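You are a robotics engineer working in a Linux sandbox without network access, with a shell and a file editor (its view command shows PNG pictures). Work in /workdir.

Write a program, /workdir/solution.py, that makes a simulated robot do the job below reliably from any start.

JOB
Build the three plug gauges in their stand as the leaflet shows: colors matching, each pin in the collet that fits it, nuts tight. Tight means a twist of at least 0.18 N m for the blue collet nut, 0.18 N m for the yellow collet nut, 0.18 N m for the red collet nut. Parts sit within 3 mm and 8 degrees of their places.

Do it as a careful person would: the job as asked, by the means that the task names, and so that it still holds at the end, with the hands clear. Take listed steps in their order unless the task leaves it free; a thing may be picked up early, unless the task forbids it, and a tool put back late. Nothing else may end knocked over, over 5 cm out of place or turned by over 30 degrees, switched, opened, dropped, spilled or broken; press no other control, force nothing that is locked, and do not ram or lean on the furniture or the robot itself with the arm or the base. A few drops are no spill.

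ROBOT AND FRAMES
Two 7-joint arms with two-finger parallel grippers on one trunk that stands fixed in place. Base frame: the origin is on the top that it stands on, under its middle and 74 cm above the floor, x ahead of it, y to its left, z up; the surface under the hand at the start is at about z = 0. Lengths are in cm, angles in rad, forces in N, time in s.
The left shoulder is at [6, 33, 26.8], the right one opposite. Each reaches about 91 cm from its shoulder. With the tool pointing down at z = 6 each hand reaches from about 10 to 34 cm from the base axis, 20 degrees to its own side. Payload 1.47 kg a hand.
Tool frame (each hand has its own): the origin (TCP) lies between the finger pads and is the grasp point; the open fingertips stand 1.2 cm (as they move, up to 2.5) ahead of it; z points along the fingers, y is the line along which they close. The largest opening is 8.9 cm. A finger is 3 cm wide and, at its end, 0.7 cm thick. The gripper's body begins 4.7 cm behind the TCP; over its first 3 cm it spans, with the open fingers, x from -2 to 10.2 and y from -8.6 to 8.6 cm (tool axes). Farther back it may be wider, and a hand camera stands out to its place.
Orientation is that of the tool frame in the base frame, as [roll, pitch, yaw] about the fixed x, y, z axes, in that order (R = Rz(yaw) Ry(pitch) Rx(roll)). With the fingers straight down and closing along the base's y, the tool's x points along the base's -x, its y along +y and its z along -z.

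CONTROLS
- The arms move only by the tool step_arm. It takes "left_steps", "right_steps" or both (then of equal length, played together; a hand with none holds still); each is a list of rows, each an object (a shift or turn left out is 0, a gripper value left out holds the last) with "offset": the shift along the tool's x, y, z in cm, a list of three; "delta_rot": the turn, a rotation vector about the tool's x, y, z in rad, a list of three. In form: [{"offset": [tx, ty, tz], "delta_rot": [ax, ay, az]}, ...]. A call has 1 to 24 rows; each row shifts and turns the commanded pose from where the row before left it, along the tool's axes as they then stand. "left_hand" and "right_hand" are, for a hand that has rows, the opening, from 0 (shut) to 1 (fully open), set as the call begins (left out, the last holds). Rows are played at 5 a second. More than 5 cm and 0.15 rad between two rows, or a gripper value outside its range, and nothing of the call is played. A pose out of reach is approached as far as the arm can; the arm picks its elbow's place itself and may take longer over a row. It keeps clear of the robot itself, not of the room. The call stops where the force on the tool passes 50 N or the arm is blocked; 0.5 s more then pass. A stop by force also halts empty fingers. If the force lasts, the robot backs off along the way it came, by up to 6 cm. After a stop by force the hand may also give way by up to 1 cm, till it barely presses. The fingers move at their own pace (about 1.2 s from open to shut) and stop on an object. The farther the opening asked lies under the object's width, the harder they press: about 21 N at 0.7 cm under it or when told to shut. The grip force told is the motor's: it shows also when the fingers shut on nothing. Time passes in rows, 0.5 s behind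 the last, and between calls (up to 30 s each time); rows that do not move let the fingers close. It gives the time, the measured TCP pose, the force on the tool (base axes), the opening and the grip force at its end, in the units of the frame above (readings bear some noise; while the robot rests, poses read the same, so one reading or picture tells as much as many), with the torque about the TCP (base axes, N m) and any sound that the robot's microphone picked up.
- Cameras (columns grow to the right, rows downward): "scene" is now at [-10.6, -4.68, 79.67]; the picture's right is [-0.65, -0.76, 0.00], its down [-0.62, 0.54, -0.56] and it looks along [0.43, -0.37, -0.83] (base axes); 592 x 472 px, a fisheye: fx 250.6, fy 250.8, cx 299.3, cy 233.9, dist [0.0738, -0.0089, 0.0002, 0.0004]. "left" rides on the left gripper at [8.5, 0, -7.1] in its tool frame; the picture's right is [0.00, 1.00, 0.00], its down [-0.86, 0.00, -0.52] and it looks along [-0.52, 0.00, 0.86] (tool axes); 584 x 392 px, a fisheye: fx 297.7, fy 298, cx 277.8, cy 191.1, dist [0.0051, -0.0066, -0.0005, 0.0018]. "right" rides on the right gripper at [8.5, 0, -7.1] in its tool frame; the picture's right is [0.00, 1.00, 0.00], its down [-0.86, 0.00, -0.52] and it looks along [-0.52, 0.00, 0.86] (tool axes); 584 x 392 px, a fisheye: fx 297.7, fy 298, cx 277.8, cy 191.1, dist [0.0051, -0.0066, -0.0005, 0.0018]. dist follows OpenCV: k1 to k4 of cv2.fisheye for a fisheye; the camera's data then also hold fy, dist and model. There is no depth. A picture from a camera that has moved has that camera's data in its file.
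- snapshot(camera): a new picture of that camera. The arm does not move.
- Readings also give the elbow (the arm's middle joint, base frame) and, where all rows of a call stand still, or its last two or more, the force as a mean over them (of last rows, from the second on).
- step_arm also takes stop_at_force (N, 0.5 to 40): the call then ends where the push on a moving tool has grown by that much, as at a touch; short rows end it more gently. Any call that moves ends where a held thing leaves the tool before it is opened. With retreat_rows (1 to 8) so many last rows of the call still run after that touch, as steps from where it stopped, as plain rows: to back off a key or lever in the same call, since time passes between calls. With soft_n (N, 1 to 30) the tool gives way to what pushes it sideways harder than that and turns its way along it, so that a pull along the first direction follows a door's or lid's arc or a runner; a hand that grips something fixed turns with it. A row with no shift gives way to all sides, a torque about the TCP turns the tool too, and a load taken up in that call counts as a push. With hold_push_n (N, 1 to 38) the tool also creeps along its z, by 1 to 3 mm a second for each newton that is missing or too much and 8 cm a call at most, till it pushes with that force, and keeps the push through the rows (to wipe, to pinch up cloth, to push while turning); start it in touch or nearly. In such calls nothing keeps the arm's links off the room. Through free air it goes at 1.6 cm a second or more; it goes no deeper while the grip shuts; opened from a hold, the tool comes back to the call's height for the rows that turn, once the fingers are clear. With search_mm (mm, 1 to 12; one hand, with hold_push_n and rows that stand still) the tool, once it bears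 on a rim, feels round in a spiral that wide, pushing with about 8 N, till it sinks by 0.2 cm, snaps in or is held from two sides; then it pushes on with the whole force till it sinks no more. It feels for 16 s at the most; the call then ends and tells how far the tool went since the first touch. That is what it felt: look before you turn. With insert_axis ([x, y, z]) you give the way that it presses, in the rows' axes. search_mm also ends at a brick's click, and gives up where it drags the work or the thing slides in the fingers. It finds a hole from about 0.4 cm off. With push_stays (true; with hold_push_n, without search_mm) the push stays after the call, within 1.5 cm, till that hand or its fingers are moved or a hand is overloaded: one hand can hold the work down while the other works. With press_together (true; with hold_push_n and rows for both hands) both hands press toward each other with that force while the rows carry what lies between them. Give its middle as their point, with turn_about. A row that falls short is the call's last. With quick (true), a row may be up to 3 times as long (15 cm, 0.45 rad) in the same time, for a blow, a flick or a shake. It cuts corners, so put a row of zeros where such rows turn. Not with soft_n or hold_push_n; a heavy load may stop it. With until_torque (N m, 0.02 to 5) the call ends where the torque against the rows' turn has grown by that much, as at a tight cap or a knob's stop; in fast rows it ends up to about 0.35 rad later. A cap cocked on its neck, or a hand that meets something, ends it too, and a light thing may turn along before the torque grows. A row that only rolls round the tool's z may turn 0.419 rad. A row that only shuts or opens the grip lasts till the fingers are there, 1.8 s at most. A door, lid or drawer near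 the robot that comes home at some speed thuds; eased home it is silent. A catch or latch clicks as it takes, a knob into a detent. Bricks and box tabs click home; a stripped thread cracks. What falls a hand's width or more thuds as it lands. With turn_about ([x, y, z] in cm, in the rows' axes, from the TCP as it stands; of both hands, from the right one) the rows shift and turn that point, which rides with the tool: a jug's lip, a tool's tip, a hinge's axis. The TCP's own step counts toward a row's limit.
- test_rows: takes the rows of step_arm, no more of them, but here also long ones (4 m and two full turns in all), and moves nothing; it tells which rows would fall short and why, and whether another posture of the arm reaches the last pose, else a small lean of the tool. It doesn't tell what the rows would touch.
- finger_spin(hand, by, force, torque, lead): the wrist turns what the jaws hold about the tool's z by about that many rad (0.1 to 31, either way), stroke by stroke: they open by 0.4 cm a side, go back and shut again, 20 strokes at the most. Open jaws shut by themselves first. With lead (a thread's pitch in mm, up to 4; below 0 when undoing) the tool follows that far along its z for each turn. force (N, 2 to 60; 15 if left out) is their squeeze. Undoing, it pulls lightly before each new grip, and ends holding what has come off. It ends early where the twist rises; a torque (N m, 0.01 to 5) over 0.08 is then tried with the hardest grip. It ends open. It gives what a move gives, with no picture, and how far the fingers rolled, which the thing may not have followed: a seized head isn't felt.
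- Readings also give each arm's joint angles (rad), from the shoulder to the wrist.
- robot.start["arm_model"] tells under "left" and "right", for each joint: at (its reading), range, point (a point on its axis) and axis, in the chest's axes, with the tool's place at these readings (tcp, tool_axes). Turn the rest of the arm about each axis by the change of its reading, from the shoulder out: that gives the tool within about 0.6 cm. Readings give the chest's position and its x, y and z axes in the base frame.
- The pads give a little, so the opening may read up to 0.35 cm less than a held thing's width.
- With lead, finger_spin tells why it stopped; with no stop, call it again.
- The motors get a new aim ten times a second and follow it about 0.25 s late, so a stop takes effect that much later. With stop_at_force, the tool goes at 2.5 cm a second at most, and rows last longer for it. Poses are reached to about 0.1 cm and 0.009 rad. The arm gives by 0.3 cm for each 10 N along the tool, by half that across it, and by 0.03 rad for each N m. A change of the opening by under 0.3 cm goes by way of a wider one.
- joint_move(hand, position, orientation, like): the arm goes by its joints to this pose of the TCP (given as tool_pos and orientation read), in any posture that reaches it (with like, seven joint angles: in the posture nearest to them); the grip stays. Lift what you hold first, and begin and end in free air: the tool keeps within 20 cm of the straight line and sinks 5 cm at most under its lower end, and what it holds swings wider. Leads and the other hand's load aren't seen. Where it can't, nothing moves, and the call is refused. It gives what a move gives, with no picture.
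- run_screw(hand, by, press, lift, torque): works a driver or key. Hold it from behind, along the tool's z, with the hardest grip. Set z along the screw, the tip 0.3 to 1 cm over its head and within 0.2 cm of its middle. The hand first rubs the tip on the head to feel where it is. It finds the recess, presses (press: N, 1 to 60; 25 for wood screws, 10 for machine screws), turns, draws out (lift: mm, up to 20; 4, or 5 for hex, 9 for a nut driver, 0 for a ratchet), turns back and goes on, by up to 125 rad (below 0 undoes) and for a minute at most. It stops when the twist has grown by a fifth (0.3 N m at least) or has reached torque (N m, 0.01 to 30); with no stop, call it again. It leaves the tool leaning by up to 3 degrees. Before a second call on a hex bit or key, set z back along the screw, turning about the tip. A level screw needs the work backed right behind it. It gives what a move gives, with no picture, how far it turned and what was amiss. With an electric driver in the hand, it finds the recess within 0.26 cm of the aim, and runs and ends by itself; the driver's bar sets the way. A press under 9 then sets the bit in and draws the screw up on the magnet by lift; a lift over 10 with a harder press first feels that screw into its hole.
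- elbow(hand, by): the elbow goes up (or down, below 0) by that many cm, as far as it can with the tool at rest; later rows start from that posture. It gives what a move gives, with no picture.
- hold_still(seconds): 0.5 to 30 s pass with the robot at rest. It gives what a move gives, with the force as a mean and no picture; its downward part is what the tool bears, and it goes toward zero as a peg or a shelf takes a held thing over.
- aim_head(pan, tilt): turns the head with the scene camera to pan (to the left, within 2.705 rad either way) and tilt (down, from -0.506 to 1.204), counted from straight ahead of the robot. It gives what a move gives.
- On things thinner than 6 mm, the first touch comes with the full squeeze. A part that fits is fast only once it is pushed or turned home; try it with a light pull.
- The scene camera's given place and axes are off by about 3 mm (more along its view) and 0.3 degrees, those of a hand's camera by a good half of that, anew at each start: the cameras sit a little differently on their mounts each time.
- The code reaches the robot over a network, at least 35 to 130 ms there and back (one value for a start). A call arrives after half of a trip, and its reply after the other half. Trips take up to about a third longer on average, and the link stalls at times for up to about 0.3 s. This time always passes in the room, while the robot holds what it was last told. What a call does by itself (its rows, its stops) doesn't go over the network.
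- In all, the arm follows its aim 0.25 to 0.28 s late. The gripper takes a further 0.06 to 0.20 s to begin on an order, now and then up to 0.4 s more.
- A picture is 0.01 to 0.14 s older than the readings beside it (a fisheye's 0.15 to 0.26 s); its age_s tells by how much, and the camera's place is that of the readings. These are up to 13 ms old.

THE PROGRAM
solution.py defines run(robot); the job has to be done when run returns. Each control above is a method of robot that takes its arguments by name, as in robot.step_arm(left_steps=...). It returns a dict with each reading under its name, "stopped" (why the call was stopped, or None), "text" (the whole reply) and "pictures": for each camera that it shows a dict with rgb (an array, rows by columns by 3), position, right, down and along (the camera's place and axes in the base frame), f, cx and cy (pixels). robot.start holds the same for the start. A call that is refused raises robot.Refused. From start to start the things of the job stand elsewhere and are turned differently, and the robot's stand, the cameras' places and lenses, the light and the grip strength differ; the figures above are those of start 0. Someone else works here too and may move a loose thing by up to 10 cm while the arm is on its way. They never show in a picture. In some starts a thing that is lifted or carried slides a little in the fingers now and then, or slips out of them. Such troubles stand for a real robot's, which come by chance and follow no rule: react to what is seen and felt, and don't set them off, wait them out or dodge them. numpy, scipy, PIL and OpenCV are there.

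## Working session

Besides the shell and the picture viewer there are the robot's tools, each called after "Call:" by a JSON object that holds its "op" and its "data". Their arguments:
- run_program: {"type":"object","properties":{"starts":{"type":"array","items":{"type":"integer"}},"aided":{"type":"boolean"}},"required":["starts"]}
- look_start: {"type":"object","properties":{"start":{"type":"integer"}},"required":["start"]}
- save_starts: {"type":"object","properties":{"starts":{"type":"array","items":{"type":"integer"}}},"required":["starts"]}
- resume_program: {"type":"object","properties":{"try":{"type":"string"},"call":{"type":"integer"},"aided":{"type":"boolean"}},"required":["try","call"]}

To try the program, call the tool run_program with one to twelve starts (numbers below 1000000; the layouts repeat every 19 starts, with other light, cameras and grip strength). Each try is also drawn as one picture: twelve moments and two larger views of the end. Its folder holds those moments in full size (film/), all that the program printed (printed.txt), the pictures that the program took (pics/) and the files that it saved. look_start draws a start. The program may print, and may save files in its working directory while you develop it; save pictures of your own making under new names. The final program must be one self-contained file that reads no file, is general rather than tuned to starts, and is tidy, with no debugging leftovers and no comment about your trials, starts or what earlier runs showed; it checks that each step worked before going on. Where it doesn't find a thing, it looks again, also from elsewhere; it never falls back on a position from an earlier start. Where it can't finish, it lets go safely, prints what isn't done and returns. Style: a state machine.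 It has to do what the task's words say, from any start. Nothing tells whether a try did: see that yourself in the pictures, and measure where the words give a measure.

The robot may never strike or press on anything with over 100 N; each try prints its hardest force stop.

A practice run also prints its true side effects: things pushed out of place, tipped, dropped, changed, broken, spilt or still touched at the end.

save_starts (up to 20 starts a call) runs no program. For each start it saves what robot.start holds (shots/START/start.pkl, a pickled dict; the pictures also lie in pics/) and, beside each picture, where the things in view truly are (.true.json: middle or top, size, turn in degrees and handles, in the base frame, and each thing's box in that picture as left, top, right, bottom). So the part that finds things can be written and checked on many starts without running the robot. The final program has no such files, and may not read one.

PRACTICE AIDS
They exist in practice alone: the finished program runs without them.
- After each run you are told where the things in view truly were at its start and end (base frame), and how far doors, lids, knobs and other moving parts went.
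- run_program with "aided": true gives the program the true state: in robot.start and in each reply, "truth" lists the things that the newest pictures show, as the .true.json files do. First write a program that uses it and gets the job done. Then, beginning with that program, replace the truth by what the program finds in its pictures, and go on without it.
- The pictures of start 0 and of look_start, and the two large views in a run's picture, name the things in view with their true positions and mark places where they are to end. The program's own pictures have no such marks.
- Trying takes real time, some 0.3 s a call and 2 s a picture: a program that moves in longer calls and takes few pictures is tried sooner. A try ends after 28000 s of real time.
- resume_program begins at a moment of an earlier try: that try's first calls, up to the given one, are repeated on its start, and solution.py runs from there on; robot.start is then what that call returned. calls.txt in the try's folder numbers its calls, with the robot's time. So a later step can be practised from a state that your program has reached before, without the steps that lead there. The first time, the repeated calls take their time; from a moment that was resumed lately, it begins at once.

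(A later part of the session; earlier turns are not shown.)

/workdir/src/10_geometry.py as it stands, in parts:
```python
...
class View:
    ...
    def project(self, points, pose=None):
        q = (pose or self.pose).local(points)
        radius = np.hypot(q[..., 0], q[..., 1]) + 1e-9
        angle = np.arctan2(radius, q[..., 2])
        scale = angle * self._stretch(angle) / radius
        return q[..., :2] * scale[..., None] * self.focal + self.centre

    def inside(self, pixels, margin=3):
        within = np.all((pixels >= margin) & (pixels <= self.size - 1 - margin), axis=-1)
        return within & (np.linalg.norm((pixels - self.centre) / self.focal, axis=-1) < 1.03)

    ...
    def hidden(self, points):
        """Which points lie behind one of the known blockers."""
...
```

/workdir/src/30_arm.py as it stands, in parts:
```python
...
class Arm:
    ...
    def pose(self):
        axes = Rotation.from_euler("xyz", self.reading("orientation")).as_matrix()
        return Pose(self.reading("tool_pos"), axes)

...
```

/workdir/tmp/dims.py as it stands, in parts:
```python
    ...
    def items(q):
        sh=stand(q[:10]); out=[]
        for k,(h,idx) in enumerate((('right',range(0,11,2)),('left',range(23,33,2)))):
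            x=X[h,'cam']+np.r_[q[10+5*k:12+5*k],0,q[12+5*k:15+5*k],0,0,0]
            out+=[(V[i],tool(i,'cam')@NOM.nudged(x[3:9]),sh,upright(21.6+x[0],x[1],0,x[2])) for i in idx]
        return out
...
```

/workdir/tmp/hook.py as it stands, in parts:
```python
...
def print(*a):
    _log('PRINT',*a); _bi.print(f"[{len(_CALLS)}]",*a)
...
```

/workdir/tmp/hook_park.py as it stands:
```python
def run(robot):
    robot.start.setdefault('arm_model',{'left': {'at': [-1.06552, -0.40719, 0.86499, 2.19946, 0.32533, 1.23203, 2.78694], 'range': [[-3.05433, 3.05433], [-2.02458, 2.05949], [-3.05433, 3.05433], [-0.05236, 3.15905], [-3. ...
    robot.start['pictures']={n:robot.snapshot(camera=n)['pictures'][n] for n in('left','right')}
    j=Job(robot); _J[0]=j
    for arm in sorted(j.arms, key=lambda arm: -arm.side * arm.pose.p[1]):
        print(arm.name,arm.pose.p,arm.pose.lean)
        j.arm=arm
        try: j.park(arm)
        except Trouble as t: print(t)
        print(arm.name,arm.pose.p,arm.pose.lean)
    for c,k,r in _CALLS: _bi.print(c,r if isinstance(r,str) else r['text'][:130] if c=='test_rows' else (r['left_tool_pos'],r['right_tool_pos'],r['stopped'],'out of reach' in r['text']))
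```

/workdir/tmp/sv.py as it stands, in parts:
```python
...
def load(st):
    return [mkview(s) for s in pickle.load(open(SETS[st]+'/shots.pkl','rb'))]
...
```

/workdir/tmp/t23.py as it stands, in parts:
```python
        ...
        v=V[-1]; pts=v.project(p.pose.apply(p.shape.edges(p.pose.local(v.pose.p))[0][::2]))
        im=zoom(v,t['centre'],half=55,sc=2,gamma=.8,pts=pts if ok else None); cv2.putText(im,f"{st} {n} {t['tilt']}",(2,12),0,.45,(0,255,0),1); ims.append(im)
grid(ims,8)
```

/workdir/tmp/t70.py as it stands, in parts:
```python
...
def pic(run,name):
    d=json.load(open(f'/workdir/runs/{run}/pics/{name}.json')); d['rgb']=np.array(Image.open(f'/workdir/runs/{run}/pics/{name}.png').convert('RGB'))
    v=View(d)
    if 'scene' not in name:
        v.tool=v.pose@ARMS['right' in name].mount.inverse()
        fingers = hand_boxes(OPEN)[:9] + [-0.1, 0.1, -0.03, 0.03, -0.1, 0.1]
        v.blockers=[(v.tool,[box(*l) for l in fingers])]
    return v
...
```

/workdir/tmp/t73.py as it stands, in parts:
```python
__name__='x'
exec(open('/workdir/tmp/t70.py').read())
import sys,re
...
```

Call:
{"op": "run_program", "data": {"starts": [152,153,154,155,156,157,158,159,160,161,162,163]}}

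```text
start 152: the program ran to its end; ended at 946 s after 527 calls; force stops 0; side effects: none; picture: runs/031_start152/film.png
truly, at the start (base frame, cm): blue gauge handle middle [37.7, -26.2, 4.1], turned -108.0 degrees; blue collet middle [33.5, -15.5, 1.5], turned -8.0 degrees; thin gauge pin middle [40.5, -58.3, 3.7], turned -70.0 degrees; yellow gauge handle middle [31.7, 20.6, 4.1], turned 147.0 degrees; yellow collet middle [27.3, 4.1, 1.5], turned 16.0 degrees; medium gauge pin middle [37.4, -49.9, 3.7], turned -70.0 degrees; red gauge handle middle [14.9, -21.6, 4.1], turned -127.0 degrees; red collet middle [38.1, -17.8, 1.5], turned 43.0 degrees; thick gauge pin middle [38.9, -54.1, 3.7], turned -70.0 degrees; blue collet nut middle [35.3, -41.2, 1.2], turned 55.0 degrees; yellow collet nut middle [7.8, -46.3, 1.2], turned 36.0 degrees; red collet nut middle [34.9, -34.8, 1.2], turned -89.0 degrees; pin block middle [38.9, -54.1, 1.3], turned -70.0 degrees; mug middle [62.5, 20.0, 4.8], turned 50.0 degrees; leaflet middle [59.1, -29.4, 13.3], turned -93.0 degrees; calculator middle [61.5, -67.0, 1.0], turned -104.0 degrees
truly, at the end (base frame, cm): blue gauge handle middle [26.5, -17.0, 5.3], turned -91.0 degrees; blue collet middle [26.5, -17.0, 8.8], turned -1.0 degrees; thin gauge pin middle [26.5, -17.0, 10.4], turned -31.0 degrees; yellow gauge handle middle [26.5, -25.0, 5.3], turned 29.0 degrees; medium gauge pin middle [26.5, -24.9, 10.4], turned -17.0 degrees; red gauge handle middle [26.5, -33.0, 5.3], turned 90.0 degrees; thick gauge pin middle [26.6, -32.9, 10.4], turned -43.0 degrees; blue collet nut middle [26.5, -17.0, 9.5], turned 47.0 degrees; yellow collet nut middle [26.5, -25.0, 9.5], turned 134.0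 degrees; red collet nut middle [26.5, -33.0, 9.5], turned -144.0 degrees; pin block middle [38.9, -54.0, 1.3], turned -70.0 degrees; leaflet middle [59.1, -29.4, 13.3], turned -93.0 degrees
All three gauges are built and their nuts are tight.

start 153: the program ran to its end; ended at 1219 s after 757 calls; force stops 0; side effects: none; picture: runs/031_start153/film.png
truly, at the start (base frame, cm): blue gauge handle middle [9.9, 10.7, 4.1], turned 55.0 degrees; blue collet middle [1.4, 17.9, 1.5], turned 40.0 degrees; thin gauge pin middle [24.9, -31.7, 3.7], turned -97.0 degrees; yellow gauge handle middle [17.1, -19.9, 4.1], turned -120.0 degrees; yellow collet middle [20.6, -1.0, 1.5], turned 165.0 degrees; medium gauge pin middle [25.9, -22.8, 3.7], turned -97.0 degrees; red gauge handle middle [0.8, 9.6, 4.1], turned -45.0 degrees; red collet middle [26.4, 18.1, 1.5], turned 94.0 degrees; thick gauge pin middle [25.4, -27.2, 3.7], turned -97.0 degrees; blue collet nut middle [9.6, -0.7, 1.2], turned 171.0 degrees; yellow collet nut middle [29.2, -8.3, 1.2], turned 29.0 degrees; red collet nut middle [17.3, -30.1, 1.2], turned -91.0 degrees; leaflet middle [46.0, 6.3, 13.3], turned -91.0 degrees; pin block middle [25.4, -27.2, 1.3], turned -97.0 degrees; mug middle [52.5, 45.0, 4.8], turned 50.0 degrees; calculator middle [51.5, -42.0, 1.0], turned -104.0 degrees
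truly, at the end (base frame, cm): blue gauge handle middle [16.5, 8.0, 5.3], turned 30.0 degrees; blue collet middle [16.5, 8.0, 8.8], turned 119.0 degrees; thin gauge pin middle [16.5, 8.0, 10.4], turned 14.0 degrees; yellow gauge handle middle [16.5, 0.0, 5.3], turned 148.0 degrees; medium gauge pin middle [16.5, 0.0, 10.4], turned 164.0 degrees; red gauge handle middle [16.5, -8.0, 5.3], turned 151.0 degrees; thick gauge pin middle [16.5, -8.0, 10.4], turned 124.0 degrees; blue collet nut middle [16.5, 8.0, 9.5], turned 99.0 degrees; yellow collet nut middle [16.5, 0.0, 9.5], turned 50.0 degrees; red collet nut middle [16.5, -8.0, 9.5], turned 87.0 degrees; mug middle [52.5, 45.0, 4.8], turned 50.0 degrees; pin block middle [25.4, -27.3, 1.3], turned -96.0 degrees; calculator middle [51.5, -42.0, 1.0], turned -104.0 degrees
carry (red pin): the right arm did not get there (stopped in row 24 (right hand): the held thing left the tool; the commanded pose is now the measured one)
All three gauges are built and their nuts are tight.

start 154: the program ran to its end; ended at 915 s after 510 calls; force stops 0; side effects: none; picture: runs/031_start154/film.png
truly, at the start (base frame, cm): blue gauge handle middle [48.9, 20.5, 4.1], turned 36.0 degrees; blue collet middle [31.4, 18.3, 1.5], turned 4.0 degrees; thin gauge pin middle [32.3, -49.8, 3.7], turned -79.0 degrees; yellow gauge handle middle [14.1, 2.9, 4.1], turned 58.0 degrees; yellow collet middle [40.2, 3.6, 1.5], turned 128.0 degrees; medium gauge pin middle [30.6, -41.0, 3.7], turned -79.0 degrees; red gauge handle middle [25.2, 13.7, 4.1], turned 52.0 degrees; red collet middle [32.4, -11.6, 1.5], turned 115.0 degrees; thick gauge pin middle [31.5, -45.4, 3.7], turned -79.0 degrees; blue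 collet nut middle [19.5, -9.5, 1.2], turned 82.0 degrees; yellow collet nut middle [19.6, -35.2, 1.2], turned -7.0 degrees; red collet nut middle [38.8, -22.0, 1.2], turned 168.0 degrees; leaflet middle [57.3, -19.9, 13.3], turned -78.0 degrees; mug middle [62.5, 30.0, 4.8], turned 50.0 degrees; pin block middle [31.5, -45.4, 1.3], turned -79.0 degrees
truly, at the end (base frame, cm): blue gauge handle middle [26.5, -7.0, 5.3], turned 151.0 degrees; blue collet middle [26.5, -6.9, 8.8], turned 1.0 degrees; thin gauge pin middle [26.5, -6.9, 10.4], turned -14.0 degrees; yellow gauge handle middle [26.5, -15.0, 5.3], turned -91.0 degrees; yellow collet middle [26.5, -15.0, 8.8], turned -32.0 degrees; medium gauge pin middle [26.5, -15.0, 10.4], turned -14.0 degrees; red gauge handle middle [26.5, -23.0, 5.3], turned -90.0 degrees; red collet middle [26.5, -23.0, 8.8], turned 120.0 degrees; thick gauge pin middle [26.5, -23.0, 10.4], turned -76.0 degrees; blue collet nut middle [26.5, -7.0, 9.5], turned -76.0 degrees; yellow collet nut middle [26.5, -15.0, 9.5], turned 14.0 degrees; red collet nut middle [26.5, -23.0, 9.5], turned -83.0 degrees; pin block middle [31.4, -45.4, 1.3], turned -79.0 degrees; leaflet middle [57.3, -19.9, 13.3], turned -78.0 degrees
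All three gauges are built and their nuts are tight.

start 155: the program ran to its end; ended at 995 s after 600 calls; force stops 0; side effects: none; picture: runs/031_start155/film.png
truly, at the start (base frame, cm): blue gauge handle middle [34.4, 17.9, 4.1], turned -10.0 degrees; blue collet middle [28.7, 5.1, 1.5], turned -25.0 degrees; thin gauge pin middle [27.6, -29.0, 3.7], turned -125.0 degrees; yellow gauge handle middle [31.0, -1.4, 4.1], turned -98.0 degrees; yellow collet middle [35.6, 26.8, 1.5], turned -64.0 degrees; medium gauge pin middle [32.8, -21.6, 3.7], turned -125.0 degrees; red gauge handle middle [2.5, 8.2, 4.1], turned -116.0 degrees; red collet middle [27.4, 33.3, 1.5], turned 97.0 degrees; thick gauge pin middle [30.2, -25.3, 3.7], turned -125.0 degrees; blue collet nut middle [34.1, 5.5, 1.2], turned 141.0 degrees; yellow collet nut middle [1.4, -16.0, 1.2], turned -103.0 degrees; red collet nut middle [30.0, -11.2, 1.2], turned -135.0 degrees; leaflet middle [55.4, -11.7, 13.3], turned -88.0 degrees; mug middle [57.5, 40.0, 4.8], turned 50.0 degrees; pin block middle [30.2, -25.3, 1.3], turned -125.0 degrees
truly, at the end (base frame, cm): blue gauge handle middle [21.5, 3.0, 5.3], turned 150.0 degrees; blue collet middle [21.5, 3.0, 8.8], turned -30.0 degrees; thin gauge pin middle [21.5, 3.0, 10.4], turned -165.0 degrees; yellow gauge handle middle [21.5, -5.0, 5.3], turned -150.0 degrees; medium gauge pin middle [21.5, -5.0, 10.4], turned 15.0 degrees; red gauge handle middle [21.5, -13.0, 5.3], turned -31.0 degrees; thick gauge pin middle [21.4, -12.9, 10.4], turned -120.0 degrees; blue collet nut middle [21.5, 3.0, 9.5], turned -75.0 degrees; yellow collet nut middle [21.5, -5.0, 9.5], turned -20.0 degrees; red collet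 nut middle [21.5, -13.0, 9.5], turned 170.0 degrees; pin block middle [30.1, -25.3, 1.3], turned -126.0 degrees; mug middle [57.5, 40.0, 4.8], turned 50.0 degrees; calculator middle [56.5, -47.0, 1.0], turned -104.0 degrees
All three gauges are built and their nuts are tight.

start 156: the program ran to its end; ended at 1707 s after 964 calls; force stops 0; side effects: none; picture: runs/031_start156/film.png
truly, at the start (base frame, cm): blue gauge handle middle [35.3, -1.3, 4.1], turned -97.0 degrees; blue collet middle [45.0, 4.8, 1.5], turned -169.0 degrees; thin gauge pin middle [36.8, -30.5, 3.7], turned -59.0 degrees; yellow gauge handle middle [11.8, 3.3, 4.1], turned -163.0 degrees; yellow collet middle [24.7, 24.1, 1.5], turned 96.0 degrees; medium gauge pin middle [32.1, -22.8, 3.7], turned -59.0 degrees; red gauge handle middle [45.5, 10.0, 4.1], turned 35.0 degrees; red collet middle [46.4, 23.9, 1.5], turned -161.0 degrees; thick gauge pin middle [34.5, -26.6, 3.7], turned -59.0 degrees; blue collet nut middle [13.6, -4.2, 1.2], turned 123.0 degrees; yellow collet nut middle [11.0, -14.5, 1.2], turned 147.0 degrees; red collet nut middle [12.6, -24.8, 1.2], turned -50.0 degrees; leaflet middle [60.9, 6.3, 13.3], turned -91.0 degrees; pin block middle [34.5, -26.6, 1.3], turned -59.0 degrees; mug middle [62.5, 50.0, 4.8], turned 50.0 degrees
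truly, at the end (base frame, cm): blue gauge handle middle [26.5, 13.0, 5.3], turned -91.0 degrees; thin gauge pin middle [26.5, 13.0, 10.4], turned 179.0 degrees; yellow gauge handle middle [26.5, 5.0, 5.3], turned 88.0 degrees; medium gauge pin middle [26.5, 5.0, 10.4], turned 165.0 degrees; red gauge handle middle [26.5, -3.0, 5.3], turned 150.0 degrees; thick gauge pin middle [26.5, -3.0, 10.4], turned -133.0 degrees; blue collet nut middle [26.5, 13.0, 9.5], turned 53.0 degrees; yellow collet nut middle [26.5, 5.0, 9.5], turned -100.0 degrees; red collet nut middle [26.5, -3.0, 9.5], turned -116.0 degrees; pin block middle [34.5, -26.6, 1.3], turned -59.0 degrees; mug middle [62.5, 50.0, 4.8], turned 50.0 degrees
carry (red handle): the right arm did not get there (stopped in row 7 (right hand): the held thing left the tool; the commanded pose is now the measured one)
carry (red pin): the right arm did not get there (stopped in row 22 (right hand): the held thing left the tool; the commanded pose is now the measured one)
examine (red pin): it is nowhere to be seen
All three gauges are built and their nuts are tight.

start 157: the program ran to its end; ended at 1028 s after 583 calls; force stops 0; side effects: none; picture: runs/031_start157/film.png
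truly, at the start (base frame, cm): blue gauge handle middle [27.0, 3.4, 4.1], turned -30.0 degrees; blue collet middle [34.9, -25.0, 1.5], turned 82.0 degrees; thin gauge pin middle [30.1, -48.4, 3.7], turned -83.0 degrees; yellow gauge handle middle [21.1, -0.8, 4.1], turned 100.0 degrees; yellow collet middle [28.1, 21.9, 1.5], turned 51.0 degrees; medium gauge pin middle [29.0, -39.5, 3.7], turned -83.0 degrees; red gauge handle middle [19.5, 19.5, 4.1], turned 175.0 degrees; red collet middle [38.0, -19.1, 1.5], turned 84.0 degrees; thick gauge pin middle [29.5, -43.9, 3.7], turned -83.0 degrees; blue collet nut middle [17.7, -16.7, 1.2], turned 112.0 degrees; yellow collet nut middle [32.4, -31.9, 1.2], turned -65.0 degrees; red collet nut middle [34.3, -14.0, 1.2], turned 157.0 degrees; leaflet middle [56.1, -23.2, 13.3], turned -92.0 degrees; mug middle [62.5, 30.0, 4.8], turned 50.0 degrees; pin block middle [29.5, -43.9, 1.3], turned -83.0 degrees
truly, at the end (base frame, cm): blue gauge handle middle [26.5, -7.0, 5.3], turned -30.0 degrees; blue collet middle [26.4, -7.0, 8.8], turned 63.0 degrees; thin gauge pin middle [26.4, -7.0, 10.4], turned -14.0 degrees; yellow gauge handle middle [26.5, -15.0, 5.3], turned 30.0 degrees; yellow collet middle [26.5, -15.0, 8.8], turned 60.0 degrees; medium gauge pin middle [26.5, -15.0, 10.4], turned -14.0 degrees; red gauge handle middle [26.5, -23.0, 5.3], turned -149.0 degrees; red collet middle [26.4, -23.0, 8.8], turned -29.0 degrees; thick gauge pin middle [26.4, -23.0, 10.4], turned -85.0 degrees; blue collet nut middle [26.5, -7.0, 9.5], turned -46.0 degrees; yellow collet nut middle [26.5, -15.0, 9.5], turned 42.0 degrees; red collet nut middle [26.5, -23.0, 9.5], turned -167.0 degrees; pin block middle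 [29.5, -43.9, 1.3], turned -82.0 degrees; leaflet middle [56.1, -23.2, 13.3], turned -92.0 degrees
approach (yellow collet): it is not where it was
All three gauges are built and their nuts are tight.

start 158: the program ran to its end; ended at 987 s after 535 calls; force stops 0; side effects: none; picture: runs/031_start158/film.png
truly, at the start (base frame, cm): blue gauge handle middle [34.8, -5.9, 4.1], turned -14.0 degrees; blue collet middle [36.1, -10.5, 1.5], turned -174.0 degrees; thin gauge pin middle [28.8, -41.3, 3.7], turned -86.0 degrees; yellow gauge handle middle [29.4, -7.5, 4.1], turned 134.0 degrees; yellow collet middle [28.7, 25.5, 1.5], turned 137.0 degrees; medium gauge pin middle [28.2, -32.3, 3.7], turned -86.0 degrees; red gauge handle middle [39.7, 5.9, 4.1], turned -133.0 degrees; red collet middle [31.7, 7.2, 1.5], turned 69.0 degrees; thick gauge pin middle [28.5, -36.8, 3.7], turned -86.0 degrees; blue collet nut middle [28.1, -50.7, 1.2], turned -144.0 degrees; yellow collet nut middle [38.4, -23.6, 1.2], turned 108.0 degrees; red collet nut middle [40.3, -31.1, 1.2], turned 25.0 degrees; leaflet middle [54.5, -2.3, 13.3], turned -86.0 degrees; pin block middle [28.5, -36.8, 1.3], turned -86.0 degrees; mug middle [57.5, 40.0, 4.8], turned 50.0 degrees; calculator middle [56.5, -47.0, 1.0], turned -104.0 degrees
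truly, at the end (base frame, cm): blue gauge handle middle [21.5, 3.0, 5.3], turned 149.0 degrees; blue collet middle [21.5, 3.0, 8.8], turned -178.0 degrees; thin gauge pin middle [21.5, 3.1, 10.4], turned 13.0 degrees; yellow gauge handle middle [21.5, -5.0, 5.3], turned -149.0 degrees; yellow collet middle [21.5, -5.0, 8.8], turned 140.0 degrees; medium gauge pin middle [21.5, -5.0, 10.4], turned 166.0 degrees; red gauge handle middle [21.5, -13.0, 5.3], turned -89.0 degrees; red collet middle [21.5, -13.0, 8.8], turned 81.0 degrees; thick gauge pin middle [21.5, -13.0, 10.4], turned -90.0 degrees; blue collet nut middle [21.5, 3.0, 9.5], turned -112.0 degrees; yellow collet nut middle [21.5, -5.0, 9.5], turned -3.0 degrees; red collet nut middle [21.5, -13.0, 9.5], turned 68.0 degrees; pin block middle [28.6, -36.7, 1.3], turned -86.0 degrees; mug middle [57.5, 40.0, 4.8], turned 50.0 degrees; calculator middle [56.5, -47.0, 1.0], turned -104.0 degrees
All three gauges are built and their nuts are tight.

start 159: the program ran to its end; ended at 977 s after 525 calls; force stops 0; side effects: none; picture: runs/031_start159/film.png
truly, at the start (base frame, cm): blue gauge handle middle [19.6, 26.5, 4.1], turned -155.0 degrees; blue collet middle [20.3, 4.3, 1.5], turned -145.0 degrees; thin gauge pin middle [43.3, -23.3, 3.7], turned -79.0 degrees; yellow gauge handle middle [16.3, -0.3, 4.1], turned -14.0 degrees; yellow collet middle [35.7, 12.6, 1.5], turned 50.0 degrees; medium gauge pin middle [41.5, -14.4, 3.7], turned -79.0 degrees; red gauge handle middle [27.9, 26.3, 4.1], turned -144.0 degrees; red collet middle [43.9, 4.9, 1.5], turned 10.0 degrees; thick gauge pin middle [42.4, -18.8, 3.7], turned -79.0 degrees; blue collet nut middle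 [31.9, -24.7, 1.2], turned 124.0 degrees; yellow collet nut middle [13.2, -7.1, 1.2], turned 22.0 degrees; red collet nut middle [42.5, -5.6, 1.2], turned 57.0 degrees; leaflet middle [59.8, 2.1, 13.3], turned -90.0 degrees; mug middle [62.5, 40.0, 4.8], turned 50.0 degrees; pin block middle [42.4, -18.8, 1.3], turned -79.0 degrees
truly, at the end (base frame, cm): blue gauge handle middle [26.5, 3.0, 5.3], turned -151.0 degrees; blue collet middle [26.5, 3.0, 8.8], turned -152.0 degrees; thin gauge pin middle [26.5, 3.1, 10.4], turned 164.0 degrees; yellow gauge handle middle [26.5, -5.0, 5.3], turned -31.0 degrees; yellow collet middle [26.5, -5.0, 8.8], turned 56.0 degrees; medium gauge pin middle [26.5, -5.0, 10.4], turned 164.0 degrees; red gauge handle middle [26.5, -13.0, 5.3], turned -91.0 degrees; red collet middle [26.5, -13.0, 8.8], turned -24.0 degrees; thick gauge pin middle [26.5, -13.0, 10.4], turned 134.0 degrees; blue collet nut middle [26.5, 3.0, 9.5], turned 147.0 degrees; yellow collet nut middle [26.5, -5.0, 9.5], turned 73.0 degrees; red collet nut middle [26.5, -13.0, 9.5], turned -46.0 degrees; pin block middle [42.4, -18.8, 1.3], turned -79.0 degrees; mug middle [62.5, 40.0, 4.8], turned 50.0 degrees
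All three gauges are built and their nuts are tight.

start 160: the program ran to its end; ended at 926 s after 557 calls; force stops 0; side effects: none; picture: runs/031_start160/film.png
truly, at the start (base frame, cm): blue gauge handle middle [29.8, 1.3, 4.1], turned 20.0 degrees; blue collet middle [23.8, 15.8, 1.5], turned 136.0 degrees; thin gauge pin middle [30.7, -39.0, 3.7], turned -115.0 degrees; yellow gauge handle middle [32.2, 8.1, 4.1], turned -173.0 degrees; yellow collet middle [21.7, 10.0, 1.5], turned 35.0 degrees; medium gauge pin middle [34.4, -30.9, 3.7], turned -115.0 degrees; red gauge handle middle [9.5, 15.3, 4.1], turned -149.0 degrees; red collet middle [31.3, -10.9, 1.5], turned 127.0 degrees; thick gauge pin middle [32.5, -35.0, 3.7], turned -115.0 degrees; blue collet nut middle [37.0, -11.1, 1.2], turned 38.0 degrees; yellow collet nut middle [32.6, -19.0, 1.2], turned 138.0 degrees; red collet nut middle [16.7, -38.6, 1.2], turned -112.0 degrees; leaflet middle [53.7, -14.2, 13.3], turned -87.0 degrees; pin block middle [32.5, -35.0, 1.3], turned -115.0 degrees; mug middle [57.5, 35.0, 4.8], turned 50.0 degrees
truly, at the end (base frame, cm): blue gauge handle middle [21.5, -2.0, 5.3], turned 147.0 degrees; blue collet middle [21.5, -2.0, 8.8], turned -79.0 degrees; thin gauge pin middle [21.5, -2.0, 10.4], turned 13.0 degrees; yellow gauge handle middle [21.5, -10.0, 5.3], turned 90.0 degrees; yellow collet middle [21.5, -10.0, 8.8], turned 29.0 degrees; medium gauge pin middle [21.5, -10.0, 10.4], turned 2.0 degrees; red gauge handle middle [21.5, -18.0, 5.3], turned -30.0 degrees; red collet middle [21.5, -18.0, 8.8], turned 126.0 degrees; thick gauge pin middle [21.5, -18.0, 10.4], turned -121.0 degrees; blue collet nut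 middle [21.5, -2.0, 9.5], turned -80.0 degrees; yellow collet nut middle [21.5, -10.0, 9.5], turned 160.0 degrees; red collet nut middle [21.5, -18.0, 9.5], turned -104.0 degrees; pin block middle [32.5, -35.1, 1.3], turned -115.0 degrees; mug middle [57.5, 35.0, 4.8], turned 50.0 degrees; calculator middle [56.5, -52.0, 1.0], turned -104.0 degrees
All three gauges are built and their nuts are tight.

start 161: the program ran to its end; ended at 989 s after 538 calls; force stops 0; side effects: none; picture: runs/031_start161/film.png
truly, at the start (base frame, cm): blue gauge handle middle [32.5, 17.4, 4.1], turned -13.0 degrees; blue collet middle [19.5, 18.9, 1.5], turned -153.0 degrees; thin gauge pin middle [25.5, -36.1, 3.7], turned -96.0 degrees; yellow gauge handle middle [40.4, -4.1, 4.1], turned -89.0 degrees; yellow collet middle [6.0, 22.4, 1.5], turned -31.0 degrees; medium gauge pin middle [26.4, -27.1, 3.7], turned -96.0 degrees; red gauge handle middle [22.1, 27.0, 4.1], turned -29.0 degrees; red collet middle [30.6, 9.8, 1.5], turned -60.0 degrees; thick gauge pin middle [25.9, -31.6, 3.7], turned -96.0 degrees; blue collet nut middle [39.4, -37.0, 1.2], turned -54.0 degrees; yellow collet nut middle [38.5, -14.8, 1.2], turned 60.0 degrees; red collet nut middle [16.5, -21.2, 1.2], turned -15.0 degrees; leaflet middle [54.5, -6.2, 13.3], turned -89.0 degrees; mug middle [57.5, 45.0, 4.8], turned 50.0 degrees; pin block middle [25.9, -31.6, 1.3], turned -96.0 degrees
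truly, at the end (base frame, cm): blue gauge handle middle [21.5, 8.0, 5.3], turned -31.0 degrees; blue collet middle [21.5, 8.0, 8.8], turned -151.0 degrees; thin gauge pin middle [21.5, 8.1, 10.4], turned 15.0 degrees; yellow gauge handle middle [21.5, 0.0, 5.3], turned 29.0 degrees; medium gauge pin middle [21.5, 0.0, 10.4], turned -17.0 degrees; red gauge handle middle [21.5, -8.0, 5.3], turned -90.0 degrees; thick gauge pin middle [21.5, -8.0, 10.4], turned -90.0 degrees; blue collet nut middle [21.5, 8.0, 9.5], turned -52.0 degrees; yellow collet nut middle [21.5, 0.0, 9.5], turned -156.0 degrees; red collet nut middle [21.5, -8.0, 9.5], turned -157.0 degrees; pin block middle [25.9, -31.6, 1.3], turned -96.0 degrees; mug middle [57.5, 45.0, 4.8], turned 50.0 degrees; calculator middle [56.5, -42.0, 1.0], turned -104.0 degrees
All three gauges are built and their nuts are tight.

start 162: the program ran to its end; ended at 1353 s after 876 calls; force stops 0; side effects: none; picture: runs/031_start162/film.png
truly, at the start (base frame, cm): blue gauge handle middle [30.4, 23.9, 4.1], turned -26.0 degrees; blue collet middle [34.9, 6.0, 1.5], turned -93.0 degrees; thin gauge pin middle [29.0, -34.2, 3.7], turned -115.0 degrees; yellow gauge handle middle [14.6, 12.7, 4.1], turned -57.0 degrees; yellow collet middle [14.3, 17.5, 1.5], turned 38.0 degrees; medium gauge pin middle [32.8, -26.0, 3.7], turned -115.0 degrees; red gauge handle middle [28.9, 13.8, 4.1], turned 107.0 degrees; red collet middle [38.4, 26.2, 1.5], turned 125.0 degrees; thick gauge pin middle [30.9, -30.1, 3.7], turned -115.0 degrees; blue collet nut middle [40.2, -23.5, 1.2], turned 53.0 degrees; yellow collet nut middle [36.4, -12.9, 1.2], turned -20.0 degrees; red collet nut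 middle [25.6, -47.7, 1.2], turned 91.0 degrees; leaflet middle [60.3, 0.8, 13.3], turned -91.0 degrees; mug middle [62.5, 40.0, 4.8], turned 50.0 degrees; pin block middle [30.9, -30.1, 1.3], turned -115.0 degrees
truly, at the end (base frame, cm): blue gauge handle middle [26.5, 3.0, 5.3], turned 149.0 degrees; blue collet middle [26.5, 3.0, 8.8], turned -112.0 degrees; thin gauge pin middle [26.5, 3.0, 10.4], turned 12.0 degrees; yellow gauge handle middle [26.5, -5.0, 5.3], turned 89.0 degrees; yellow collet middle [26.5, -5.0, 8.8], turned 30.0 degrees; medium gauge pin middle [26.5, -5.0, 10.4], turned -169.0 degrees; red gauge handle middle [26.5, -13.0, 5.3], turned 29.0 degrees; red collet middle [26.5, -13.0, 8.8], turned 120.0 degrees; thick gauge pin middle [26.5, -13.1, 10.4], turned -121.0 degrees; blue collet nut middle [26.5, 3.0, 9.5], turned 106.0 degrees; yellow collet nut middle [26.5, -5.0, 9.5], turned 95.0 degrees; red collet nut middle [26.5, -13.0, 9.5], turned 39.0 degrees; pin block middle [30.8, -30.1, 1.3], turned -115.0 degrees; mug middle [62.5, 40.0, 4.8], turned 50.0 degrees
carry (yellow handle): the right arm did not get there (stopped in row 14 (right hand): the held thing left the tool; the commanded pose is now the measured one)
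carry (yellow collet): the right arm did not get there (stopped in row 8 (right hand): the held thing left the tool; the commanded pose is now the measured one)
All three gauges are built and their nuts are tight.

start 163: the program ran to its end; ended at 1137 s after 667 calls; force stops 0; side effects: none; picture: runs/031_start163/film.png
truly, at the start (base frame, cm): blue gauge handle middle [34.9, 43.6, 4.1], turned 96.0 degrees; blue collet middle [44.2, 18.7, 1.5], turned 100.0 degrees; thin gauge pin middle [27.1, -24.6, 3.7], turned -101.0 degrees; yellow gauge handle middle [38.2, 4.5, 4.1], turned -144.0 degrees; yellow collet middle [13.4, 7.7, 1.5], turned -79.0 degrees; medium gauge pin middle [28.8, -15.7, 3.7], turned -101.0 degrees; red gauge handle middle [15.4, 13.1, 4.1], turned 167.0 degrees; red collet middle [13.0, 42.9, 1.5], turned 10.0 degrees; thick gauge pin middle [28.0, -20.2, 3.7], turned -101.0 degrees; blue collet nut middle [34.9, -36.3, 1.2], turned -146.0 degrees; yellow collet nut middle [34.0, -4.7, 1.2], turned -112.0 degrees; red collet nut middle [36.1, 11.1, 1.2], turned -72.0 degrees; leaflet middle [59.5, 14.2, 13.3], turned -85.0 degrees; mug middle [62.5, 50.0, 4.8], turned 50.0 degrees; pin block middle [28.0, -20.2, 1.3], turned -101.0 degrees; calculator middle [61.5, -37.0, 1.0], turned -104.0 degrees
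truly, at the end (base frame, cm): blue gauge handle middle [26.5, 13.0, 5.3], turned 89.0 degrees; blue collet middle [26.5, 13.0, 8.8], turned -107.0 degrees; thin gauge pin middle [26.5, 13.0, 10.4], turned 11.0 degrees; yellow gauge handle middle [26.5, 5.0, 5.3], turned 150.0 degrees; yellow collet middle [26.5, 5.0, 8.8], turned -77.0 degrees; medium gauge pin middle [26.5, 5.0, 10.4], turned 15.0 degrees; red gauge handle middle [26.5, -3.0, 5.3], turned -91.0 degrees; red collet middle [26.5, -3.0, 8.8], turned -121.0 degrees; thick gauge pin middle [26.5, -3.0, 10.4], turned 102.0 degrees; blue collet nut middle [26.5, 13.0, 9.5], turned -30.0 degrees; yellow collet nut middle [26.5, 5.0, 9.5], turned 10.0 degrees; red collet nut middle [26.5, -3.0, 9.5], turned 41.0 degrees; pin block middle [28.0, -20.2, 1.3], turned -101.0 degrees; mug middle [62.5, 50.0, 4.8], turned 50.0 degrees
carry (red collet): the left arm did not get there (stopped in row 10 (left hand): the held thing left the tool; the commanded pose is now the measured one)
All three gauges are built and their nuts are tight.
```

View /workdir/runs/031_start156/film.png

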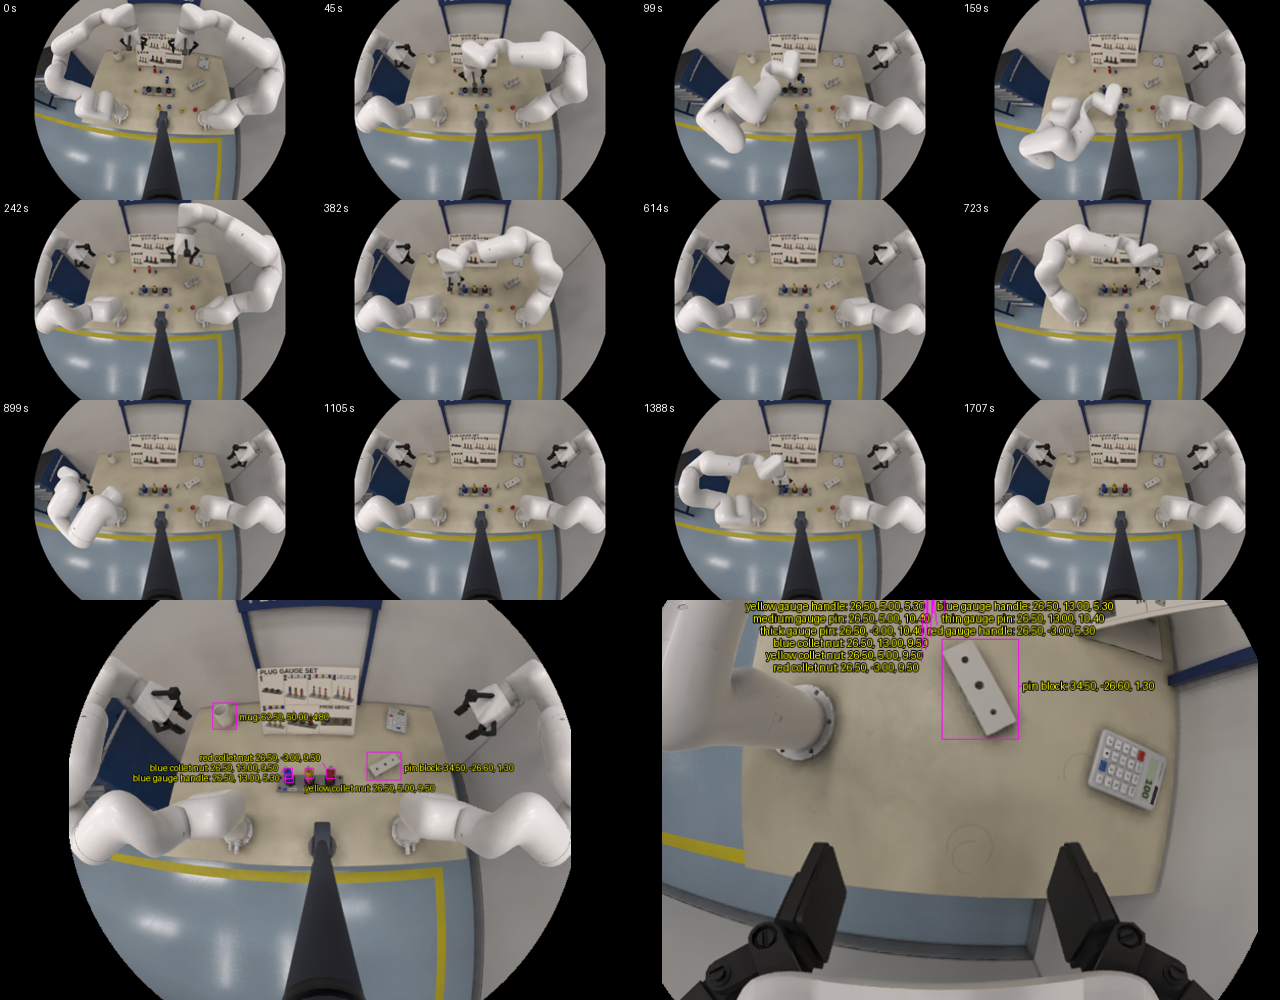

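```bash
cd /workdir; cmp solution.py old/final_b.py && echo same; ls runs/031_start156 | head; ls runs/031_start156/pics | tail -8; cat tmp/t70.py | head -20; cat tmp/mont.py; python3 - <<'E'
import pickle,glob,collections
cnt=collections.Counter()
for f in sorted(glob.glob('runs/026_start*/calls.pkl')):
    C=pickle.load(open(f,'rb'))[1]
    for c,k,r in C:
        if c=='finger_spin' and r['stopped']: cnt[(k.get('torque'),r['stopped'])]+=1; last=r['text']
print(cnt); print(last[:900])
E
```

```text
same
calls.txt
film
film.png
pics
printed.txt
solution.py
976_left.json
976_left.png
979_left.json
979_left.png
990_left.json
990_left.png
996_left.json
996_left.png
exec(open('/workdir/tmp/st.py').read())
import json
from PIL import Image
ARMS=arms_at(ALL[-1],sorted(getrun(ALL[-1]).states)[0])
def pic(run,name):
    d=json.load(open(f'/workdir/runs/{run}/pics/{name}.json')); d['rgb']=np.array(Image.open(f'/workdir/runs/{run}/pics/{name}.png').convert('RGB'))
    v=View(d)
    if 'scene' not in name:
        v.tool=v.pose@ARMS['right' in name].mount.inverse()
        fingers = hand_boxes(OPEN)[:9] + [-0.1, 0.1, -0.03, 0.03, -0.1, 0.1]
        v.blockers=[(v.tool,[box(*l) for l in fingers])]
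    return v
OPEN=8.9
if __name__=='__main__':
    run='022_start102'
    b=Bench([np.array([6.,33]),np.array([6.,-33])])
    def rep():
        c=b.clutter; c=c[c[:,0]<c[0,0]-0.1]
        print('leaflet',b.leaflet.p,np.degrees(b.leaflet.yaw),'block',b.block.p,b.holes,'wall',b.clutter[0,0])
        if len(c):
import sys,cv2,numpy as np
# mont.py out cols scale [r] files...
out=sys.argv[1]; cols=int(sys.argv[2]); sc=float(sys.argv[3]); fs=sys.argv[4:]
rot=False
if fs[0]=='r': rot=True; fs=fs[1:]
ims=[]
for f in fs:
    im=cv2.imread(f)
    if rot: im=im[::-1,::-1].copy()
    im=cv2.resize(im,None,fx=sc,fy=sc,interpolation=cv2.INTER_CUBIC if sc>1 else cv2.INTER_AREA)
    cv2.putText(im,f.split('/')[-1][:-4],(3,12),0,0.4,(0,255,0),1)
    ims.append(im)
H=max(i.shape[0] for i in ims); W=max(i.shape[1] for i in ims)
rows=(len(ims)+cols-1)//cols
o=np.zeros((rows*H,cols*W,3),np.uint8)
for k,i in enumerate(ims): o[k//cols*H:k//cols*H+i.shape[0],k%cols*W:k%cols*W+i.shape[1]]=i
cv2.imwrite(out,o)
Counter({(0.26, 'the twist at the wrist rose to the torque asked for'): 36})
t: 981.1
left_tool_pos: [26.53, -2.97, 11.1]
left_orientation: [3.131, -0.005, -0.96]
left_ft_force: [0.4, 0.0, 0.8]
left_mean force: [-0.26, -0.04, -0.15]
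left_ft_torque: [0.0, -0.02, -0.03]
left_opening: 4.63
left_finger_force: 0.1
left_joint angles: [0.504, -0.007, 0.543, 2.417, 0.019, 0.724, 0.073]
left_elbow: [8.35, 28.29, 56.02]
right_tool_pos: [31.0, -43.64, 35.82]
right_orientation: [-3.14, -0.452, 1.642]
right_ft_force: [-0.4, 0.4, 0.6]
right_mean force: [-0.16, 0.16, -0.08]
right_ft_torque: [-0.01, -0.01, -0.02]
right_opening: 2.98
right_finger_force: 0.1
right_joint angles: [-0.113, -0.534, -0.435, 2.133, 0.171, 1.74, -2.101]
right_elbow: [-4.92, -33.98, 54.32]
chest position: [-0.02, -0.01, 26.79]
chest axes: [[1.0, 0.0, 0.0], [0.0, 1.0, 0.0], [0.0, 0.0, 1.0]]
head pan, tilt: [0.002, 1.199]
fingers rolled: 6.458
strokes: 5
stopped: the twist at the wrist rose to the torque as
```

```bash
cd /workdir && cat > tmp/t102.py <<'E'
__name__='x'
exec(open('/workdir/tmp/t70.py').read())
import os
tiles=[]
for st,(x,y) in {152:(26.5,-25),153:(16.5,0),155:(21.5,-5),156:(26.5,5),161:(21.5,0)}.items():
    run=f'031_start{st}'
    calls=[l.split() for l in open(f'runs/{run}/calls.txt')]
    snaps=[int(c[0]) for c in calls if c[-1]=='snapshot']; spin=[int(c[0]) for c in calls if c[-1]=='finger_spin']
    names=sorted({f[:-4] for f in os.listdir(f'runs/{run}/pics') if f.endswith('.png') and not f.startswith('000')},key=lambda n:int(n.split('_')[0]))
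    assert len(names)==len(snaps),(len(names),len(snaps))
    row=[]
    for dy in (8,0,-8):
        P=np.array([x,y+dy,10.]); best=None
        last=sum(s<spin[0] for s in snaps)
        for n in names[last-(7 if dy==-8 else 14):last-1]:
            v=pic(run,n); p=v.project(P)
            if v.inside(p,30) and not v.hidden(P[None])[0]:
                d=np.linalg.norm(v.pose.p-P)
                if best is None or d<best[0]: best=(d,v,p,n)
        d,v,p,n=best; r=int(298*3.2/d)
        im=cv2.getRectSubPix(v.rgb.astype(np.uint8),(2*r,2*r),(float(p[0]),float(p[1])))
        im=cv2.resize(im,(200,200),interpolation=cv2.INTER_CUBIC)[...,::-1].copy(); cv2.putText(im,f'{st} {n}',(3,12),0,0.45,(0,255,0),1); row.append(im)
    tiles.append(np.vstack(row))
cv2.imwrite('tmp/collets.png',np.hstack(tiles))
E
python3 tmp/t102.py
```

```text
(no output)
```

View /workdir/tmp/collets.png

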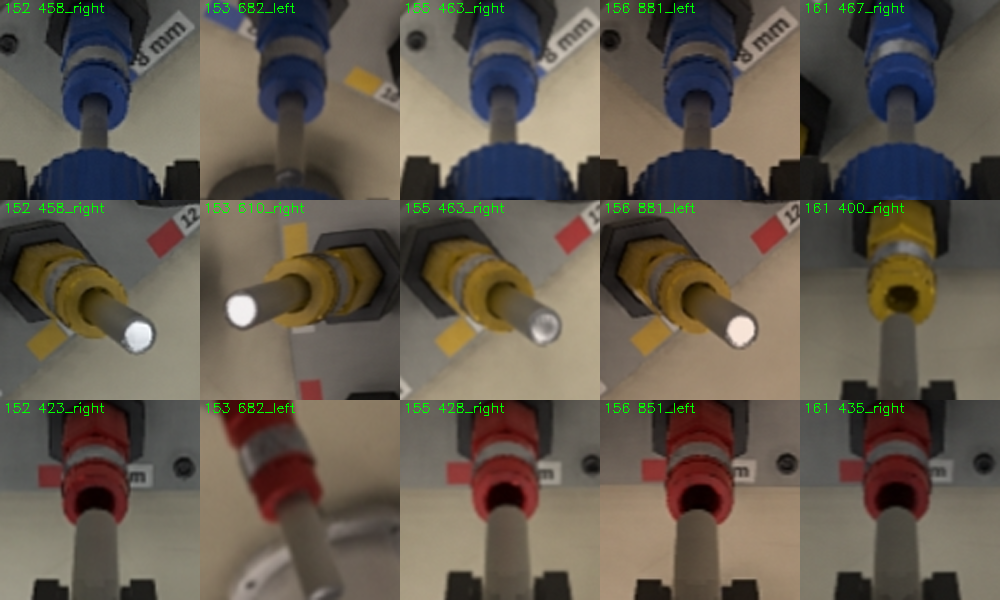

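```bash
cd /workdir && python3 - <<'E'
import os,json
run='runs/031_start156'
calls=[l.split() for l in open(f'{run}/calls.txt')]
snaps=[(int(c[0]),c[1]) for c in calls if c[-1]=='snapshot']
names=sorted({f[:-4] for f in os.listdir(f'{run}/pics') if f.endswith('.png') and not f.startswith('000')},key=lambda n:int(n.split('_')[0]))
out=[]
for (c,t),n in zip(snaps,names):
    if 590<float(t)<1260:
        d=json.load(open(f'{run}/pics/{n}.json')); out.append(f"{n}@{float(t):.0f}{[round(x) for x in d['position']]}".replace(' ',''))
print(' '.join(out))
E
```

```text
455_right@591[43,-26,26] 458_right@594[43,-26,18] 465_right@604[43,-26,18] 475_scene@618[-10,0,78] 477_left@619[30,39,46] 479_right@621[31,-39,46] 483_left@625[23,11,46] 489_right@634[23,-11,46] 495_left@645[42,10,46] 502_right@652[42,-10,46] 508_left@664[10,9,46] 514_right@675[10,-9,46] 521_left@686[19,55,46] 527_right@694[19,-55,46] 533_left@707[15,-9,24] 538_left@715[42,-9,24] 542_left@720[29,-23,24] 551_right@737[48,-26,24] 555_right@743[28,-38,24] 560_right@752[28,-15,24] 564_right@759[13,-3,24] 570_right@767[40,-3,24] 574_right@772[26,11,24] 579_right@787[1,-54,24] 584_right@795[27,-54,24] 588_right@800[14,-67,24] 595_right@816[-16,-30,24] 599_right@820[-3,-9,29] 603_right@828[26,-20,24] 607_right@833[4,-9,29] 612_right@841[24,-45,29] 620_left@857[27,0,24] 624_left@864[2,-7,24] 628_left@872[26,20,24] 632_left@877[4,9,29] 637_left@885[24,45,29] 641_left@893[1,54,24] 647_left@901[28,54,24] 651_left@906[14,68,24] 656_left@921[-12,22,24] 661_left@929[9,11,29] 666_left@940[-11,46,29] 675_right@956[54,-54,24] 679_right@962[29,-61,24] 684_right@971[41,-40,24] 688_right@977[54,-27,24] 692_right@983[34,-38,24] 697_right@992[34,-15,24] 705_left@1006[29,-7,24] 710_left@1015[48,12,24] 714_left@1021[48,-12,24] 722_right@1037[52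,-43,24] 727_right@1047[47,-25,24] 735_left@1061[34,15,24] 740_left@1069[48,39,24] 744_left@1074[23,37,29] 748_left@1082[55,54,24] 752_left@1089[29,61,24] 757_left@1098[41,40,24] 763_scene@1106[-10,0,78] 765_left@1107[31,39,46] 767_right@1108[30,-39,46] 771_left@1114[23,11,46] 777_right@1123[23,-11,46] 783_left@1135[42,10,46] 789_right@1142[42,-10,46] 795_left@1155[10,9,46] 802_right@1165[10,-10,46] 808_left@1178[19,55,46] 814_right@1184[19,-55,46] 820_left@1199[15,-9,24] 825_left@1207[42,-9,24] 829_left@1212[29,-23,24] 834_left@1222[22,-14,26] 837_left@1225[22,-14,18] 845_left@1234[22,-14,17] 851_left@1244[35,-3,26] 860_left@1257[35,-3,26]
```

```bash
cd /workdir/runs/031_start156/pics && python3 /workdir/tmp/mont.py /workdir/tmp/m.png 3 0.8 489_right.png 533_left.png 538_left.png 542_left.png 777_right.png 834_left.png
```

```text
(no output)
```

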